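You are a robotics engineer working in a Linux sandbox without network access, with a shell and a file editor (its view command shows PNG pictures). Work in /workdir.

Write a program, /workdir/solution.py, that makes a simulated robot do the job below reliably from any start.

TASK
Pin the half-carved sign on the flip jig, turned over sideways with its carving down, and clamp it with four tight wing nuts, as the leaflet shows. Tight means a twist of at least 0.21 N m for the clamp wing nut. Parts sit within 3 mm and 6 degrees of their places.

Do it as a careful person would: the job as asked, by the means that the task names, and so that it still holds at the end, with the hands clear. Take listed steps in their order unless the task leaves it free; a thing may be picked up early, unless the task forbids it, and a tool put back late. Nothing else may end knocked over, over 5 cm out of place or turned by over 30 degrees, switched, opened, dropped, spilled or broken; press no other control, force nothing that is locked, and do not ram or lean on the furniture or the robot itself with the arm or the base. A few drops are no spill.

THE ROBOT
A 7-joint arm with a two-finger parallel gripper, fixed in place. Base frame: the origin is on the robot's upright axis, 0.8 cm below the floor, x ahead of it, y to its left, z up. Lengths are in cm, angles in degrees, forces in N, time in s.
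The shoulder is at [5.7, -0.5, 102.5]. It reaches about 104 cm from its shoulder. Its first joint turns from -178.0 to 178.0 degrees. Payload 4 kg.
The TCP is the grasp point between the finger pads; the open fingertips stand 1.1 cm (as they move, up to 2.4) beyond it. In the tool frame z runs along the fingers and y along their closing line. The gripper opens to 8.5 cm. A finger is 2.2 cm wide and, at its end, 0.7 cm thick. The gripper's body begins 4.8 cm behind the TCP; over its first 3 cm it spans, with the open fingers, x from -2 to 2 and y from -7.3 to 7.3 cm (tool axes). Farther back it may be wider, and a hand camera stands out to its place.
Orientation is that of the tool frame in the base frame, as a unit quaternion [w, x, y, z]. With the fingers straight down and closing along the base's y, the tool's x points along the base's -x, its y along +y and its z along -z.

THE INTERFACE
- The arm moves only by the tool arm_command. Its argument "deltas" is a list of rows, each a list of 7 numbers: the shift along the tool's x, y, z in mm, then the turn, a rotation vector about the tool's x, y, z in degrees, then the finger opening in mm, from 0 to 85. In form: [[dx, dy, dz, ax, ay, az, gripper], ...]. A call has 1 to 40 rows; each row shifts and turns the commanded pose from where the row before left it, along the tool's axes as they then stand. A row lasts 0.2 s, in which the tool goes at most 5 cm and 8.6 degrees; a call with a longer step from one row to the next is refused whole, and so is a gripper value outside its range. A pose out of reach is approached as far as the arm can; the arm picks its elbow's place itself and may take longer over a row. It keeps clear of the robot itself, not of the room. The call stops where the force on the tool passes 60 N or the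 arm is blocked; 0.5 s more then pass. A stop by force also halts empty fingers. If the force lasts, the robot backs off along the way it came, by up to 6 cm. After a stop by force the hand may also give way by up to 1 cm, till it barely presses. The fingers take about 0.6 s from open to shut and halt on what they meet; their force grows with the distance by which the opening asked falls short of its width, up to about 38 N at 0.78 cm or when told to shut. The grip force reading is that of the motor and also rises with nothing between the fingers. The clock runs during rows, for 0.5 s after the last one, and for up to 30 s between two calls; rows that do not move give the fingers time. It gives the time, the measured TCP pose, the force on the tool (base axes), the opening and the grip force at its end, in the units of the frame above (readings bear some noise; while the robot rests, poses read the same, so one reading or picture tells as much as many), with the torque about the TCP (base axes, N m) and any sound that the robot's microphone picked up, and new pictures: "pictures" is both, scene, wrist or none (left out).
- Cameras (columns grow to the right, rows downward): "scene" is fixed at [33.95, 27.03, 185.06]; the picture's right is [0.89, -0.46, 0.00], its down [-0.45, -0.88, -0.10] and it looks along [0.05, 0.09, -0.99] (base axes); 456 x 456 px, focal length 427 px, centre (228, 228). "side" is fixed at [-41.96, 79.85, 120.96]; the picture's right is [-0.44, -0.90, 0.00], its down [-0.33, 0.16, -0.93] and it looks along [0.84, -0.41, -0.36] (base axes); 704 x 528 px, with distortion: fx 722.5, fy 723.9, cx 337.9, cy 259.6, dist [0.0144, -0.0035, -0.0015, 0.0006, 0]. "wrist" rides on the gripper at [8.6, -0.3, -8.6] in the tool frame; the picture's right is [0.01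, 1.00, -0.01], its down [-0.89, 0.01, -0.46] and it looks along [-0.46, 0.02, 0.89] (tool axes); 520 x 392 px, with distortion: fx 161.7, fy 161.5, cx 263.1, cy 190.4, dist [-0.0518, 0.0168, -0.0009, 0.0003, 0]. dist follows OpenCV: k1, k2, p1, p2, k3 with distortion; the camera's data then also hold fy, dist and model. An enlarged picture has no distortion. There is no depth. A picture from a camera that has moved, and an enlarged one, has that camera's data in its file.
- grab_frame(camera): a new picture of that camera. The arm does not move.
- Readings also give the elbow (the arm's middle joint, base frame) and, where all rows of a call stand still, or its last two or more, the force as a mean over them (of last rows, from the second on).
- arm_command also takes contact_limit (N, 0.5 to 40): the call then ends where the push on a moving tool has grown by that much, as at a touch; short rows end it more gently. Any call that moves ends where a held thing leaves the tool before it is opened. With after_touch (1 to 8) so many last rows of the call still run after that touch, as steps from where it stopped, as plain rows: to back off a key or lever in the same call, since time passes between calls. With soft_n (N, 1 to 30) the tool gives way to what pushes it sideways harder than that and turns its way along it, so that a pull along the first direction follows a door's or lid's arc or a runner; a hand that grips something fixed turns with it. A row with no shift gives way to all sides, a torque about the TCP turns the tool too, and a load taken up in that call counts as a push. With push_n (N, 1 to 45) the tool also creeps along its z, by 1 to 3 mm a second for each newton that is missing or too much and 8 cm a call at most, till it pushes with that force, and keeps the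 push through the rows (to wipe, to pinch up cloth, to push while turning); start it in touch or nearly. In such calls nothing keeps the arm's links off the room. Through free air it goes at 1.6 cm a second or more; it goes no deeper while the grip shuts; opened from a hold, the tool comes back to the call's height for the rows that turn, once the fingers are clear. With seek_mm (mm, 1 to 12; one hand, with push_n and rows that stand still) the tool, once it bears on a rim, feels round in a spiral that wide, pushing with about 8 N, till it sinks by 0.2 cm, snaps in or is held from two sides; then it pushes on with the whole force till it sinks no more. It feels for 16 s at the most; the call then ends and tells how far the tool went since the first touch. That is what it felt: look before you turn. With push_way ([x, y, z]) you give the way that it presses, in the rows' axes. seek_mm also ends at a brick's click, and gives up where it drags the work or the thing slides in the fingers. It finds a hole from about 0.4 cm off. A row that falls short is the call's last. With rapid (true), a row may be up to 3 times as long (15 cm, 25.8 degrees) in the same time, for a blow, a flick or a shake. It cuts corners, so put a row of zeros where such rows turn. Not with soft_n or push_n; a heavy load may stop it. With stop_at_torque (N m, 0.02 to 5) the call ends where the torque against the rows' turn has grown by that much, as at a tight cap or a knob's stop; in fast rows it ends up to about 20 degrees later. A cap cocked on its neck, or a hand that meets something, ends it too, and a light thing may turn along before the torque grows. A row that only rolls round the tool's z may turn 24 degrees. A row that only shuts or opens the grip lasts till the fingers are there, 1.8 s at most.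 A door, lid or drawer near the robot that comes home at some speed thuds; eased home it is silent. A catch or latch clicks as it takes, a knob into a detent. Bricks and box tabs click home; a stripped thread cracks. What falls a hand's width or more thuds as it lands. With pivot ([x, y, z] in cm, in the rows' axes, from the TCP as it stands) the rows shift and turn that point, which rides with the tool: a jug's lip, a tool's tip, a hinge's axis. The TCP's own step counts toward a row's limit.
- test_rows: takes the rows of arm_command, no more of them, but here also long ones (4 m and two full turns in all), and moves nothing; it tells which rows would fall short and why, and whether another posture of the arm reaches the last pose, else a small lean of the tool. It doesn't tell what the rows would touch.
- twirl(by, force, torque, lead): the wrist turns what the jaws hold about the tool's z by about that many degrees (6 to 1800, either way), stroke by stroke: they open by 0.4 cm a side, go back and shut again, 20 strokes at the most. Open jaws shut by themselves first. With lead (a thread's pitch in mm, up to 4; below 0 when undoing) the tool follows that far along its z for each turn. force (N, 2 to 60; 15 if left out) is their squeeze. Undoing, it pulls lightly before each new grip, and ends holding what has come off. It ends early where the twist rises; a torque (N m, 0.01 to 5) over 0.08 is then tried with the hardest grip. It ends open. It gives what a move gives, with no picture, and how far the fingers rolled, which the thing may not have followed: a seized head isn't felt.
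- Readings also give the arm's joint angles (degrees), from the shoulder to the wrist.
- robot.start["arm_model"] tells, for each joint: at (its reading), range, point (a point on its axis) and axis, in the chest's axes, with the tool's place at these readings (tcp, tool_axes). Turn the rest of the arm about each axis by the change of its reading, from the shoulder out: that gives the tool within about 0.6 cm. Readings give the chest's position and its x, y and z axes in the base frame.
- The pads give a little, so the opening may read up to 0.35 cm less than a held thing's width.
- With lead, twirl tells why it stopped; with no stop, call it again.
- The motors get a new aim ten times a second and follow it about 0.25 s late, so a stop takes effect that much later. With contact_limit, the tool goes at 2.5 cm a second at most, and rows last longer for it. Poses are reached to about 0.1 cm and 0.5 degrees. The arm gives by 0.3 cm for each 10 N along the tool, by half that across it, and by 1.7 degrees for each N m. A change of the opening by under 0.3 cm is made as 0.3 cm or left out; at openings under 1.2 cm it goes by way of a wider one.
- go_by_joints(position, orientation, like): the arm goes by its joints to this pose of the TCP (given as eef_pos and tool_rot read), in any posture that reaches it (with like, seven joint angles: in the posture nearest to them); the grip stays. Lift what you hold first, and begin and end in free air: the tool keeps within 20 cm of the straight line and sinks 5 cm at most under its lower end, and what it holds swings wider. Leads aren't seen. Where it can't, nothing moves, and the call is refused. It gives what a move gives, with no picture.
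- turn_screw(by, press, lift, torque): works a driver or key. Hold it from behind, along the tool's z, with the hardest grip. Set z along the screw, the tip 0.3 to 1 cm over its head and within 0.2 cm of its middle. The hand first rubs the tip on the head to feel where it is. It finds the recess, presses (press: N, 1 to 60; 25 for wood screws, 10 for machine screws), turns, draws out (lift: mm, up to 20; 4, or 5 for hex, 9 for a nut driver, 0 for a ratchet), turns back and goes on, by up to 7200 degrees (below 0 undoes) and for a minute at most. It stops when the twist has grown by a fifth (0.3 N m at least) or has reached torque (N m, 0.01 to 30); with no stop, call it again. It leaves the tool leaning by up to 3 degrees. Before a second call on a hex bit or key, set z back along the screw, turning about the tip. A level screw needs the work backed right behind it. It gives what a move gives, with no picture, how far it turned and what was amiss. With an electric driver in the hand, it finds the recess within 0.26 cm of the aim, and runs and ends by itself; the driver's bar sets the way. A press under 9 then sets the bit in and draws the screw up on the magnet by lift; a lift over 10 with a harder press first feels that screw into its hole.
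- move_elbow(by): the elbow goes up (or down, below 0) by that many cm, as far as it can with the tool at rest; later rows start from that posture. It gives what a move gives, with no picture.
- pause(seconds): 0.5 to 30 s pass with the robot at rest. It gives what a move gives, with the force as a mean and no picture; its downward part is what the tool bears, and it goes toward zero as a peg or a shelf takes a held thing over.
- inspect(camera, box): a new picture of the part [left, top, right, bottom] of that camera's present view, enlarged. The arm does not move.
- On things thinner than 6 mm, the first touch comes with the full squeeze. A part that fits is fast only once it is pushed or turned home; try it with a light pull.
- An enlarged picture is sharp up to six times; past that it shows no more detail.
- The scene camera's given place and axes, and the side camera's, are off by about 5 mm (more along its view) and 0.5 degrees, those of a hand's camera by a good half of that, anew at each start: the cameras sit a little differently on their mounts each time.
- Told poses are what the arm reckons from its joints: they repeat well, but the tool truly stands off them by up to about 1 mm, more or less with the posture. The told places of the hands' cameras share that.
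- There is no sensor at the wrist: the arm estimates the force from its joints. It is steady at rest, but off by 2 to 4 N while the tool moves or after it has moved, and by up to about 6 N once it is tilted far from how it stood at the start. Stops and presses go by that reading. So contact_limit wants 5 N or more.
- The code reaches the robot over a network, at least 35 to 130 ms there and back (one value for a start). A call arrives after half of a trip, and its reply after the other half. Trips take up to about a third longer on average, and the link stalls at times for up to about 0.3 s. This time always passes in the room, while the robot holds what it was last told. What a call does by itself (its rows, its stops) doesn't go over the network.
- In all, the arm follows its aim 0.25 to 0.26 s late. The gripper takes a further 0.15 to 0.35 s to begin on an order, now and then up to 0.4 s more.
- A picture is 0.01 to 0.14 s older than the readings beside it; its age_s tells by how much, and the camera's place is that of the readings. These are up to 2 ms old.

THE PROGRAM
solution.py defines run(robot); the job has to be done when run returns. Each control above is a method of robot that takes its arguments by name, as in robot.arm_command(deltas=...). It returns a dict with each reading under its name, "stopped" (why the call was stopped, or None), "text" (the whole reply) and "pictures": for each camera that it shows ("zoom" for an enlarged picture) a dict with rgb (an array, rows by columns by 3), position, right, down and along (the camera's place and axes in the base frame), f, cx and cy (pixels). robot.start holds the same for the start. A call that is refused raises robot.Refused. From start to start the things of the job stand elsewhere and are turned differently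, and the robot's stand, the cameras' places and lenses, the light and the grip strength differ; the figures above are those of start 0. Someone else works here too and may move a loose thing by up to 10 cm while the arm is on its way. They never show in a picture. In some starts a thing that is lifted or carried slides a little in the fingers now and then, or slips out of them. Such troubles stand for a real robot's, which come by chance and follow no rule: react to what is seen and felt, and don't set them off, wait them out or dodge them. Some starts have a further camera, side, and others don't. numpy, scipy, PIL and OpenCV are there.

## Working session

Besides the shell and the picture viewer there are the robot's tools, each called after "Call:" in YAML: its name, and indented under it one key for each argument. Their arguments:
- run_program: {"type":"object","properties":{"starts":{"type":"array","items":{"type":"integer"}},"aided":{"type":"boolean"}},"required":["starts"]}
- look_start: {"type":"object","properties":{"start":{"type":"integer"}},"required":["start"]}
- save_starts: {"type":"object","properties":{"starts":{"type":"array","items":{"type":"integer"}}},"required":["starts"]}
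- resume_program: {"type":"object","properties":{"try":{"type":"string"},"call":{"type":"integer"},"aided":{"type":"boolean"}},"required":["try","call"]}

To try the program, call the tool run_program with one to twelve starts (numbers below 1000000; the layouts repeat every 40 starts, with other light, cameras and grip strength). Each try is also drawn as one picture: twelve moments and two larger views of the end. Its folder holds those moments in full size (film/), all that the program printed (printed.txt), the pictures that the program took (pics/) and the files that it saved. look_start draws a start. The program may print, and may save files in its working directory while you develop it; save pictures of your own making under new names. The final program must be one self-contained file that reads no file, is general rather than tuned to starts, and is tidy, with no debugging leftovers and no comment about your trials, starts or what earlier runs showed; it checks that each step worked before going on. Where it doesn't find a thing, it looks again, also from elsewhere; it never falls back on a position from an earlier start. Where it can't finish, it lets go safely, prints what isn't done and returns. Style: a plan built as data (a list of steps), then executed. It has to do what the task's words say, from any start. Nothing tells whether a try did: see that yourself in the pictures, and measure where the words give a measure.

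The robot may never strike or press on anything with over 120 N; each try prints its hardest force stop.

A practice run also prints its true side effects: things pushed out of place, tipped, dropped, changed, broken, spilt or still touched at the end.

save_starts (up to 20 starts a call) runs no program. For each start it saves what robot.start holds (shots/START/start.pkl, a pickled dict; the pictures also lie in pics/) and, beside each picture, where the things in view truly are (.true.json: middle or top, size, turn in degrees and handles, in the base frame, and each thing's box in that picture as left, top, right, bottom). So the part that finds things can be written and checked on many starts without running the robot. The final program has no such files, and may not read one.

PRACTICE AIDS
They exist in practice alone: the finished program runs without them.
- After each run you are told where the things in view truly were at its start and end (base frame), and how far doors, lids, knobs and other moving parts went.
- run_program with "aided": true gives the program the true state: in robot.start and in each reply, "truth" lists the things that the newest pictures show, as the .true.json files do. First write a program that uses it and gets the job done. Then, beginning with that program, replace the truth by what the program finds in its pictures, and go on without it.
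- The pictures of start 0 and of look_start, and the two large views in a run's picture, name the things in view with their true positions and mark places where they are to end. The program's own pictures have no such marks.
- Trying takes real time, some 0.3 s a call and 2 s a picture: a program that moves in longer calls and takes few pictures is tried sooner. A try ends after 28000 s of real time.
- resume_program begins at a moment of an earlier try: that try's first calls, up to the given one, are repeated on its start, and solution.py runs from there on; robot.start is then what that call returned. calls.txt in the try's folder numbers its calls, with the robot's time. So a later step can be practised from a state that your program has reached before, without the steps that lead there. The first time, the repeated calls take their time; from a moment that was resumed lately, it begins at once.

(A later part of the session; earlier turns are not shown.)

View /workdir/view/m.png

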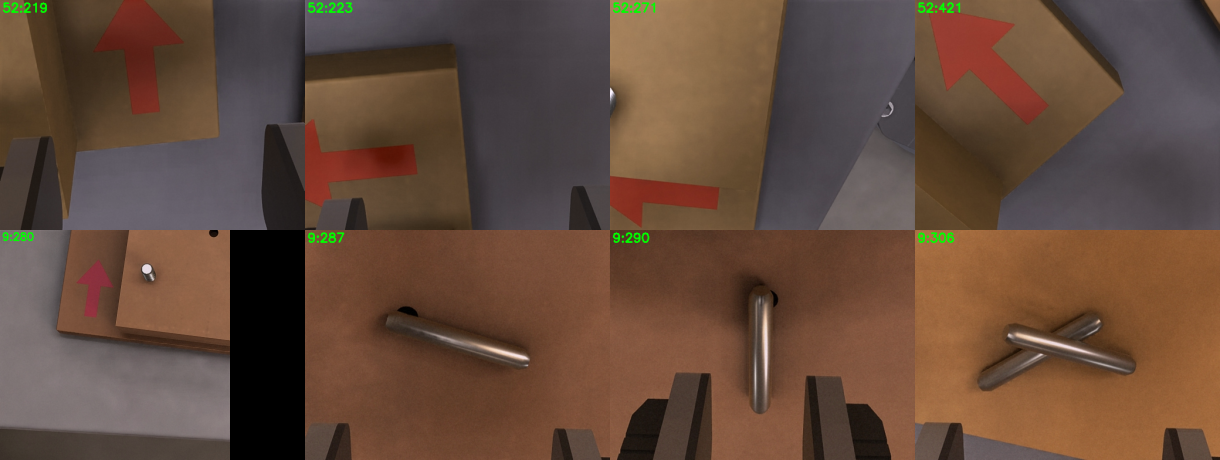

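```bash
cd /workdir && wc -l src/*.py && cat src/00_head.py src/10_geometry.py src/20_models.py
```

```text
   22 src/00_head.py
  212 src/10_geometry.py
   96 src/20_models.py
  241 src/30_vision.py
  235 src/40_arm.py
  294 src/50_bench.py
  326 src/60_parts.py
   73 src/65_pins.py
  300 src/70_sign.py
   72 src/75_clamps.py
  143 src/80_nuts.py
   60 src/90_plan.py
 2074 total
"""Pin a half-carved sign on its flip jig, carving down, and clamp it with four wing nuts.

Every thing of the job has a small solid model. Things are found, and each step is checked, by
fitting the edges of these models to the pictures; the same models keep the hand clear of the
things. Lengths are in cm, angles in degrees, and a pose is a 4 x 4 matrix in the base frame.
"""
from collections import namedtuple
from copy import copy
from functools import lru_cache
from itertools import islice, product

import cv2
import numpy as np
from scipy.linalg import block_diag
from scipy.spatial import ConvexHull
from scipy.spatial.transform import Rotation


class Trouble(Exception):
    """A step did not come out as it should."""


# ---------------------------------------------------------------- geometry

X, Y, Z = np.eye(3)
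norm = np.linalg.norm
inv = np.linalg.inv


def unit(v):
    return v / (norm(v, axis=-1, keepdims=True) + 1e-12)


def wrap(angle, period=360):
    return (angle + period / 2) % period - period / 2


def heading(v):
    return np.degrees(np.arctan2(v[1], v[0]))


def toward(angle):
    return np.array([np.cos(np.radians(angle)), np.sin(np.radians(angle)), 0.0])


def angle_between(a, b):
    return np.degrees(np.arctan2(norm(np.cross(a, b)), a @ b))


def frame(rotation, origin):
    pose = np.eye(4)
    pose[:3, :3], pose[:3, 3] = rotation, origin
    return pose


def shift(v):
    return frame(np.eye(3), v)


def turn(axis, angle, about=(0, 0, 0)):
    rotation = cv2.Rodrigues(unit(np.asarray(axis, float)) * np.radians(angle))[0]
    return frame(rotation, about - rotation @ about)


def swing(a, b, about=(0, 0, 0)):
    """The shortest turn that takes direction a to direction b."""
    return turn(np.cross(a, b), angle_between(a, b), about)


def turn_vector(a, b):
    """The turn from pose a to pose b in the axes of a, in degrees."""
    return Rotation.from_matrix(a[:3, :3].T @ b[:3, :3]).as_rotvec(degrees=True)


def between(a, b, share):
    """The pose that lies this share of the way from pose a to pose b."""
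    spin = turn_vector(a, b)
    return shift(share * (b[:3, 3] - a[:3, 3])) @ a @ turn(spin, share * norm(spin))


def apply(pose, points):
    return np.asarray(points) @ pose[:3, :3].T + pose[:3, 3]


def standing(origin, yaw):
    return shift(origin) @ turn(Z, yaw)


def box(xs, ys, zs):
    return np.array(list(product(xs, ys, zs)), float)


def both(half):
    return -half, half


def arc(radius, centre, start=0, stop=360, steps=24):
    return np.array([centre + radius * toward(a) for a in np.linspace(start, stop, steps + 1)])


def lathe(profile, x=0.0, y=0.0, steps=24):
    """The corners of a round solid with this profile of (radius, height) pairs."""
    return np.vstack([arc(r, (x, y, z), steps=steps)[:-1] for r, z in profile])


def closed(points):
    return np.vstack([points, points[:1]])


def spaced(a, b, step):
    """Evenly spaced points on the line from a to b."""
    count = max(1, round(norm(b - a) / step))
    return a + np.outer((np.arange(count) + 0.5) / count, b - a)


class Shape:
    """Convex solids, and lines drawn on their faces as (points, face normal)."""

    def __init__(self, solids, lines=(), step=0.3):
        hulls = [ConvexHull(solid) for solid in solids]
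        self.solids = [hull.points[hull.vertices] for hull in hulls]
        self.planes = [np.unique(hull.equations.round(6), axis=0) for hull in hulls]
        self.corners = np.vstack(self.solids)
        self.middle = (self.corners.min(0) + self.corners.max(0)) / 2
        self.radius = norm(self.corners - self.middle, axis=1).max()
        rows = []
        for k, hull in enumerate(hulls):
            normals = hull.equations[:, :3]
            own = np.vstack([
                self.edge(*hull.points[np.intersect1d(hull.simplices[i], hull.simplices[j])],
                          normals[i], normals[j], step)
                for i, near in enumerate(hull.neighbors) for j in near
                if i < j and normals[i] @ normals[j] < 0.9999])
            rows.append(own[self.distance(own[:, :3], skip=k) > 0.005])
        for points, normal in lines:
            rows += [self.edge(a, b, normal, normal, step) for a, b in zip(points, points[1:])]
        self.points, self.tangents, self.left, self.right, share = np.split(np.vstack(rows), [3, 6, 9, 12], 1)
        self.share = share[:, 0]
        flatness = np.sum(self.left * self.right, axis=1)
        self.drawn = flatness > 0.9999
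        self.sharp = self.drawn | (flatness < 0.7)

    @staticmethod
    def edge(a, b, left, right, step):
        """Samples of an edge: point, tangent, the normals on its two sides, share of the length."""
        points = spaced(a, b, step)
        rest = np.r_[unit(b - a), left, right, np.sqrt(norm(b - a) / len(points) / step)]
        return np.hstack([points, np.tile(rest, (len(points), 1))])

    def distance(self, points, skip=None):
        nearest = np.full(len(points), np.inf)
        for k, planes in enumerate(self.planes):
            if k != skip:
                nearest = np.minimum(nearest, (points @ planes[:, :3].T + planes[:, 3]).max(axis=1))
        return nearest

    def hides(self, points, eye):
        """Which of the points lie behind a solid, as seen from the eye."""
        hidden = np.zeros(len(points), bool)
        for planes in self.planes:
            outside = points @ planes[:, :3].T + planes[:, 3] + 0.01
            rate = planes[:, :3] @ eye + planes[:, 3] + 0.01 - outside + 1e-12
            crossing = -outside / rate
            enter = np.where(rate < 0, crossing, 0).max(axis=1, initial=0)
            hidden |= enter < np.where(rate > 0, crossing, 1).min(axis=1, initial=1)
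        return hidden

    def seen_from(self, eye):
        """The numbers of the edge samples that show from the eye."""
        sight = eye - self.points
        left, right = np.sum(sight * self.left, axis=1) > 0, np.sum(sight * self.right, axis=1) > 0
        facing = np.flatnonzero((left ^ right) | (left & self.sharp))
        return facing[~self.hides(self.points[facing], eye)]


class Thing:
    """A shape at a pose and a scale, with a score of how well the pictures bear that out."""

    def __init__(self, shape, pose, scale=1.0):
        self.shape, self.pose, self.scale, self.score = shape, pose, scale, 0.0

    def at(self, pose):
        return Thing(self.shape, pose, self.scale)

    @property
    def origin(self):
        return self.pose[:3, 3]

    @property
    def middle(self):
        return self.to_base(self.shape.middle)

    @property
    def corners(self):
        return self.to_base(self.shape.corners)

    @property
    def radius(self):
        return self.shape.radius * self.scale

    @property
    def tilt(self):
        return angle_between(self.pose[:3, 2], Z)

    def to_base(self, points):
        return apply(self.pose, np.asarray(points) * self.scale)

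    def to_own(self, points):
        return (points - self.origin) @ self.pose[:3, :3] / self.scale

    def place(self, point):
        """The pose with this thing's axes at one of its points."""
        return frame(self.pose[:3, :3], self.to_base(point))

    def distance(self, points):
        return self.shape.distance(self.to_own(points)) * self.scale

    def hides(self, points, eye):
        hidden = np.zeros(len(points), bool)
        near = norm(np.cross(unit(points - eye), self.middle - eye), axis=1) < self.radius
        if near.any():
            hidden[near] = self.shape.hides(self.to_own(points[near]), self.to_own(eye))
        return hidden

    def seen_from(self, eye, screens=()):
        chosen = self.shape.seen_from(self.to_own(eye))
        for screen in screens:
            chosen = chosen[~screen.hides(self.to_base(self.shape.points[chosen]), eye)]
        return chosen

    def edges(self, chosen):
        return self.to_base(self.shape.points[chosen]), self.shape.tangents[chosen] @ self.pose[:3, :3].T


# ---------------------------------------------------------------- models, at scale 1

JIG_HEIGHT, RISER_HEIGHT, RISER_HALF_WIDTH = 5.66, 3.66, 5.6
STUD_HEIGHT = 2.73
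STUDS = [(3.8, 10.0), (-3.8, -10.0), (-3.8, 10.0), (3.8, -10.0)]
HOLES = [(0.0, 6.6), (0.0, -6.6)]
ARROWS = np.array([(x, -10.2, -RISER_HEIGHT) for x in (-8.2, -7.75, 7.75, 8.2)])
SIGN_HALF = np.array([8.0, 7.5, 0.6])
PIN_LENGTH, PIN_DEPTH = 4.0, 1.4
CLAMP_HALF_WIDTH, CLAMP_HALF_LENGTH, CLAMP_STEP, CLAMP_HEIGHT = 1.475, 3.29, 1.24, 1.95
NUT_WING, NUT_HEIGHT = 1.44, 1.28
PITCH = 0.125
BOARD_HEIGHT = 1.7
BOARD_HOLES, BOARD_HOLE_DEPTH = [(4.5, -10.5), (-4.5, -10.5)], 1.2
STAND_HEIGHT = 5.7
PAD_HALF_WIDTH = 1.1

JIG = Shape(
    [box(both(10), both(14), (-JIG_HEIGHT, -RISER_HEIGHT)), box(both(RISER_HALF_WIDTH), both(13.6), (-RISER_HEIGHT, 0))]
    + [lathe([(0.385, 0), (0.385, STUD_HEIGHT - 0.08), (0.315, STUD_HEIGHT)], x, y, 12) for x, y in STUDS],
    [(arc(0.3, (x, y, 0)), Z) for x, y in HOLES], step=0.5)

SIGN = Shape(
    [box(*map(both, SIGN_HALF))],
    [(arc(0.3, (x, y, side * 0.6), steps=16), side * Z) for x, y in HOLES for side in (1, -1)]
    + [(closed(np.vstack([arc(5.62, (0, -0.1, 0.6), 45, 135, 12), box([-6.8], (3.87, -5.45), [0.6]),
                          box([6.8], (-5.45, 3.87), [0.6])])), Z)]
    + [(np.array([(side * x, y, -0.6) for x, y in ((0, 3), (1.5, 0.35), (0.48, 0.35), (0.48, -3), (0, -3))]), -Z)
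       for side in (1, -1)], step=0.3)

PIN = Shape([lathe([(0.225, 0), (0.295, 0.2), (0.295, PIN_LENGTH - 0.2), (0.225, PIN_LENGTH)], steps=16)], step=0.1)

CLAMP = Shape(
    [box(both(CLAMP_HALF_WIDTH), both(CLAMP_HALF_LENGTH), (CLAMP_STEP, CLAMP_HEIGHT)),
     box(both(CLAMP_HALF_WIDTH), (-2.79, 2.46), (0, CLAMP_STEP))],
    [(closed(np.vstack([arc(0.44, (0, 1.69, z), 0, 180, 8), arc(0.44, (0, -1.69, z), 180, 360, 8)])), normal)
     for z, normal in ((CLAMP_HEIGHT, Z), (0, -Z))], step=0.17)

NUT = Shape(
    [lathe([(1.395, 0), (1.395, 0.16), (0.74, 0.4)]), lathe([(0.72, 0.35), (0.57, 1.15)], steps=20)]
    + [[(side * x, y, z) for y in both(0.19) for x, z in
        ((0.5, 0.3), (1.3, 0.15), (NUT_WING, 0.85), (NUT_WING, 1.1), (1.21, 1.25), (0.88, NUT_HEIGHT), (0.5, 1.0))]
       for side in (1, -1)],
    [(arc(0.39, (0, 0, 1.15), steps=16), Z), (arc(0.39, (0, 0, 0), steps=16), -Z)], step=0.14)

BOARD = Shape([box(both(10), both(13.5), (-BOARD_HEIGHT, 0))], step=0.6)

LEAFLET = Shape([[(x, y + back, z) for x in both(21) for y, z in ((0, 0.2), (15.4, 26.5)) for back in (0, 0.1)]], step=1.0)


def stand_shape(height, width=1.0, length=1.0):
    """The board with the two battens on which the sign lies."""
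    solids = [box(both(6.5), both(8.5), (0, 0.31))] + [box(both(4.5), (3.1 * end, 4.9 * end), (0.31, 1)) for end in (1, -1)]
    return Shape([solid * (width, length, height) for solid in solids], step=0.5)


def fingertip(opening):
    """How far the fingertips stand beyond the TCP."""
    return np.sqrt(5.75 ** 2 - (opening / 2 - 0.55) ** 2) - 3.3


def finger_solids(opening):
    """The pad, its backing and the links of each finger, in the tool frame."""
    inner, tip = opening / 2, fingertip(opening)
    knuckle, back = 6.1 + 0.135 * opening, -6.3 - 0.27 * opening
    outline = [(inner, tip - 3.8), (inner + 2.1, tip - 4.3), (inner + 2.5 + 0.06 * opening, tip - 4.8),
               (knuckle, back + 0.3), (knuckle, back - 0.4), (4.2, -9), (0, -9), (0, -4.8)]
    finger = [box(both(PAD_HALF_WIDTH), (inner, inner + 0.7), (tip - 3.75, tip)),
              box(both(0.75), (inner + 0.7, inner + 1.3), (tip - 4.2, tip - 0.55)),
              np.array([(x, y, z) for y, z in outline for x in both(1.45 if y > inner + 2 else 1.95)])]
    return [solid * (1, side, 1) for solid in finger for side in (1, -1)]


@lru_cache(maxsize=None)
def hand_shape(opening):
    """The gripper with its cameras and the wrist."""
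    body = [lathe([(4.0, -9.3), (4.0, -25)], steps=10), lathe([(4.0, -25), (5.6, -29), (5.6, -35)], steps=8),
            box((-4.8, 11.8), both(2.2), (-12.8, -7.8)), box((3, 8.4), both(4.7), (-18, -14))]
    return Shape(finger_solids(opening) + body, step=1.5)


@lru_cache(maxsize=None)
def fingers_shape(opening):
    return Shape(finger_solids(opening), step=1.5)


def pads_shape(opening):
    """The two finger pads in detail, as a mark for the hand camera."""
    tip, inner = fingertip(opening), opening / 2
    corner = arc(0.55, (PAD_HALF_WIDTH - 0.55, tip - 0.55, 0), 0, 90, 5)[:, :2]
    outline = [(side * x, z) for x, z in (*corner, (PAD_HALF_WIDTH, tip - 3.75)) for side in (1, -1)]
    return Shape([[(x, side * y, z) for x, z in outline for y in (inner, inner + 0.65)] for side in (1, -1)],
                 [(box([PAD_HALF_WIDTH], [side * (inner + 0.15)], (tip - 3.75, tip - 0.55)), X) for side in (1, -1)],
                 step=0.15)
```

```bash
cd /workdir && cat src/30_vision.py
```

```text
# ---------------------------------------------------------------- pictures and model fitting

class Camera:
    """A camera, with the correction of its told pose and the doubt about that pose."""

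    def __init__(self, name, picture, doubt):
        self.name, self.lens, self.doubt, self.fix = name, picture, doubt, np.eye(4)

    def window(self, pose, points):
        """The box round these points in the camera's whole picture, shaped like that picture."""
        lens = self.lens
        size = np.array(lens["rgb"].shape[1::-1], float)
        seen = apply(inv(pose @ self.fix), points)
        flat = np.clip(seen[:, :2] / np.maximum(seen[:, 2:], 1), -2, 2)
        square = np.sum(flat ** 2, axis=1, keepdims=True)
        k1, k2 = lens.get("dist", (0, 0))[:2]
        pixels = np.clip(lens["f"] * flat * (1 + k1 * square + k2 * square ** 2) + (lens["cx"], lens["cy"]), 0, size)
        half = size * np.clip((np.ptp(pixels, axis=0) / size).max(), 1 / 6, 0.98) / 2
        middle = np.clip((pixels.min(0) + pixels.max(0)) / 2, half, size - half)
        return [round(float(v)) for v in (*(middle - half), *(middle + half))]


def told_pose(picture):
    axes = np.column_stack([picture["right"], picture["down"], picture["along"]])
    return frame(Rotation.from_matrix(axes).as_matrix(), picture["position"])


def sample(image, pixels):
    pixels = pixels.astype(np.float32)
    return cv2.remap(image, pixels[..., 0], pixels[..., 1], cv2.INTER_LINEAR, borderMode=cv2.BORDER_REPLICATE)


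def edge_strength(slope):
    """How surely a slope of log colour per pixel is an edge, from 0 to 1."""
    return np.clip((slope - 0.008) / 0.03, 0, 1) * (0.7 + 0.3 * np.minimum(slope / 0.2, 1))


class View:
    """A picture without distortion; screens are things that may hide others in it."""

    def __init__(self, camera, picture, screens=()):
        self.camera, self.told, self.screens = camera, told_pose(picture), list(screens)
        self.focal, self.centre = picture["f"], np.array([picture["cx"], picture["cy"]]) - 0.5
        self.tone = cv2.GaussianBlur(np.log(picture["rgb"].astype(np.float32) + 25), (0, 0), 0.8)
        self.size = np.array(self.tone.shape[1::-1])
        light = np.exp(self.tone[::3])
        self.grain = np.median(norm(light[:, 2:] - light[:, :-2], axis=2)) / 2

    @property
    def pose(self):
        return self.told @ self.camera.fix

    @property
    def eye(self):
        return self.pose[:3, 3]

    def project(self, points):
        seen = apply(inv(self.pose), points)
        return self.focal * seen[..., :2] / np.maximum(seen[..., 2:], 0.5) + self.centre

    def shows(self, points):
        pixels = self.project(points)
        return np.all((pixels > 3) & (pixels < self.size - 4), axis=-1)

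    def colours(self, points):
        return sample(self.tone, self.project(points)[None])[0]

    def at_height(self, points, height):
        """Where the lines of sight through these points pass that height."""
        return self.eye + (points - self.eye) * (height - self.eye[2]) / (points[..., 2:] - self.eye[2])

    def visible(self, thing, screened=True):
        chosen = thing.seen_from(self.eye, self.screens if screened else ())
        return chosen[self.shows(thing.edges(chosen)[0])]

    def find_edges(self, points, tangents, reach):
        """For each model edge point: its normal in the picture, and the offset along that normal
        and the strength of the likeliest picture edge within about reach cm of it."""
        pixels = self.project(points)
        along = unit(self.project(points + 0.01 * tangents) - pixels)
        normals = along[:, ::-1] * (1, -1)
        spread = max(1.2, reach * self.focal / np.median(norm(points - self.eye, axis=1)))
        steps = np.arange(-int(2 * spread) - 3, int(2 * spread) + 4)
        line = pixels[:, None] + steps[:, None] * normals[:, None]
        strips = [sample(self.tone, line + aside * along[:, None]) for aside in (-1.5, 0, 1.5)]
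        light = np.exp(sum(strips) / 3)
        rise = norm(light[:, 2:] - light[:, :-2], axis=2) / 2
        slope = (rise - self.grain) / light[:, 1:-1].mean(axis=2) - norm(strips[2] - strips[0], axis=2)[:, 1:-1] / 3
        before, here, after = rise[:, :-2], rise[:, 1:-1], rise[:, 2:]
        strength = edge_strength(slope[:, 1:-1]) * ((here >= before) & (here > after))
        offset = steps[2:-2] + np.clip((after - before) / (2 * (2 * here - before - after) + 1e-6), -0.5, 0.5)
        best = np.arange(len(points)), np.argmax(strength * np.exp(-0.5 * (offset / spread) ** 2), axis=1)
        return normals, offset[best], strength[best], spread

    def support(self, thing, reach=0.04, only=None):
        """The length of the thing's edges that the picture confirms, and the length that should show."""
        share = thing.shape.share * (1 if only is None else only)
        chosen, least = self.visible(thing), share[self.visible(thing, screened=False)].sum() / 2
        if len(chosen) == 0:
            return 0.0, least
        _, offset, strength, spread = self.find_edges(*thing.edges(chosen), reach)
        return share[chosen] @ (strength * np.exp(-0.5 * (offset / spread) ** 2)), max(share[chosen].sum(), least)


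def slack(across=0.0, up=0.0, tilt=0.0, yaw=0.0, size=0.0, axes=np.eye(4)):
    """How far a fit may take a pose: shifts along and turns about these axes, and a change of scale."""
    room = np.diag([*np.broadcast_to(across, 2), up, *np.radians([*np.broadcast_to(tilt, 2), yaw]), size])
    return block_diag(axes[:3, :3], axes[:3, :3], 1) @ room


def nudge(step):
    return frame(cv2.Rodrigues(step[3:6])[0], step[:3])


def adjust(sightings, loose, reach):
    """Fit model edges to pictures. Sightings are (thing, view) pairs; loose gives the slack of
    each thing or camera that may change; reach is how far off the edges may be at first."""
    column = {item: 7 * k for k, item in enumerate(loose)}
    room = block_diag(*loose.values())
    total = np.zeros(len(room))
    for count, width in enumerate([*np.geomspace(reach, 0.03, 7), 0.02, 0.02]):
        if count % 3 == 0:
            visible = [view.visible(thing) for thing, view in sightings]
        matrix, vector = np.eye(len(room)), -total
        for (thing, view), chosen in zip(sightings, visible):
            if len(chosen) < 4:
                continue
            points, tangents = thing.edges(chosen)
            normals, offset, strength, spread = view.find_edges(points, tangents, width)
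            seen = apply(inv(view.pose), points)
            pull = np.column_stack([normals, -np.sum(normals * seen[:, :2], axis=1) / seen[:, 2]])
            pull *= view.focal / seen[:, 2:]
            rows = np.zeros((len(points), len(room)))
            if thing in column:
                push, lever = pull @ view.pose[:3, :3].T, points - thing.origin
                rows[:, column[thing]:][:, :7] = np.column_stack([push, np.cross(lever, push), np.sum(lever * push, 1)])
            if view.camera in column:
                rows[:, column[view.camera]:][:, :6] = -np.column_stack([pull, np.cross(seen, pull)])
            rows = rows @ room
            weight = strength / (1 + (1.5 * offset / spread) ** 2) ** 2 * min(1.0, 150 / len(points))
            matrix = matrix + rows.T @ (rows * weight[:, None])
            vector = vector + rows.T @ (weight * offset)
        change = np.linalg.solve(matrix, vector)
        total = total + change
        for item, k in column.items():
            step = (room @ change)[k:k + 7]
            if isinstance(item, Camera):
                item.fix = item.fix @ nudge(step)
            else:
                item.pose = shift(item.origin) @ nudge(step) @ shift(-item.origin) @ item.pose
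                item.scale *= 1 + step[6]


def rate(thing, views, only=None):
    """The share of the thing's visible edges, or of only some of them, that the views confirm."""
    found, expected = np.sum([view.support(thing, only=only) for view in views], axis=0)
    return found / (expected + 3)


def fit(thing, views, room, reach):
    """A copy of the thing, fitted to the views and rated."""
    fitted = thing.at(thing.pose)
    adjust([(fitted, view) for view in views], {fitted: room}, reach)
    fitted.score = rate(fitted, views)
    return fitted


def best_of(things):
    return max(things, key=lambda thing: thing.score)


def fit_around(thing, views, room, span):
    """Like fit, for a thing that may be up to span from its place."""
    offsets = [0 * Z] + [0.65 * span * toward(angle) for angle in range(0, 360, 60)]
    best = best_of(fit(thing.at(shift(offset) @ thing.pose), views, room, 0.45 * span) for offset in offsets)
    return best_of([best, fit_around(best, views, room, span / 2)]) if span > 0.7 else best


class Chart:
    """A view redrawn on a level plane, for searching it for a thing's outline."""

    DIRECTIONS = 12

    def __init__(self, view, middle, half, cell):
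        self.view, self.middle, self.cell, self.count = view, middle, cell, int(half / cell)
        steps = np.arange(-self.count, self.count + 1) * cell
        self.points = middle + steps[None, :, None] * X + steps[:, None, None] * Y
        blur = 0.35 * cell * view.focal / norm(middle - view.eye)
        self.tone = sample(cv2.GaussianBlur(view.tone, (0, 0), blur), view.project(self.points))
        self.shown = view.shows(self.points)
        gx, gy = (cv2.Sobel(self.tone, -1, *order, scale=1 / 8) for order in ((1, 0), (0, 1)))
        across = [norm(gx * way[1] - gy * way[0], axis=2).astype(np.float32)
                  for way in map(toward, np.arange(self.DIRECTIONS) * 180 / self.DIRECTIONS)]
        self.layers = []
        for k, slope in enumerate(across):
            clean = edge_strength((slope - 2.5 * across[k - self.DIRECTIONS // 2]) / 2) * self.shown
            self.layers.append(cv2.GaussianBlur(clean, (0, 0), 0.7))

    def flatten(self, points):
        """Chart cells (column, row) at which these points show."""
        return (self.view.at_height(points, self.middle[2]) - self.middle)[:, :2] / self.cell + self.count

    def clear_of(self, things):
        """The cells that show something other than these things."""
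        clear = self.shown.astype(np.uint8)
        for thing in things:
            outline = cv2.convexHull(self.flatten(thing.corners).round().astype(np.int32))
            cv2.polylines(cv2.fillConvexPoly(clear, outline, 0), [outline], True, 0, 2)
        return clear.astype(bool)

    def peaks(self, values, blur, apart, floor=0.0):
        """The places where the values peak, highest first."""
        values = cv2.GaussianBlur(values.astype(np.float32), (0, 0), blur / self.cell)
        while values.max() > floor:
            u, v = cv2.minMaxLoc(values)[3]
            cv2.circle(values, (u, v), round(apart / self.cell), 0, -1)
            yield self.points[v, u]

    def slide(self, thing, span):
        """A copy of the thing, slid level by up to span to where its outline matches best."""
        chosen = thing.seen_from(self.view.eye)
        lengths = np.cumsum(thing.shape.share[chosen] ** 2)
        points, tangents = thing.edges(chosen[np.searchsorted(lengths, np.linspace(0, lengths[-1], 110)[:-1])])
        cells = self.flatten(points)
        layers = np.round(heading((self.flatten(points + 0.01 * tangents) - cells).T) * self.DIRECTIONS / 180)
        reach = int(span / self.cell)
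        total = np.zeros((2 * reach + 1,) * 2, np.float32)
        for (u, v), k in zip(np.round(cells).astype(int), layers.astype(int) % self.DIRECTIONS):
            if reach <= min(u, v) and max(u, v) <= 2 * self.count - reach:
                total += self.layers[k][v - reach:v + reach + 1, u - reach:u + reach + 1]
        _, peak, _, (u, v) = cv2.minMaxLoc(total)
        height = (self.view.eye[2] - points[:, 2].mean()) / (self.view.eye[2] - self.middle[2])
        found = thing.at(shift(np.array([u - reach, v - reach, 0]) * self.cell * height) @ thing.pose)
        found.score = peak / len(cells)
        return found

    def search(self, guesses, span, keep):
        """The best matches among the guesses, each slid to its best place."""
        return sorted((self.slide(guess, span) for guess in guesses), key=lambda thing: -thing.score)[:keep]
```

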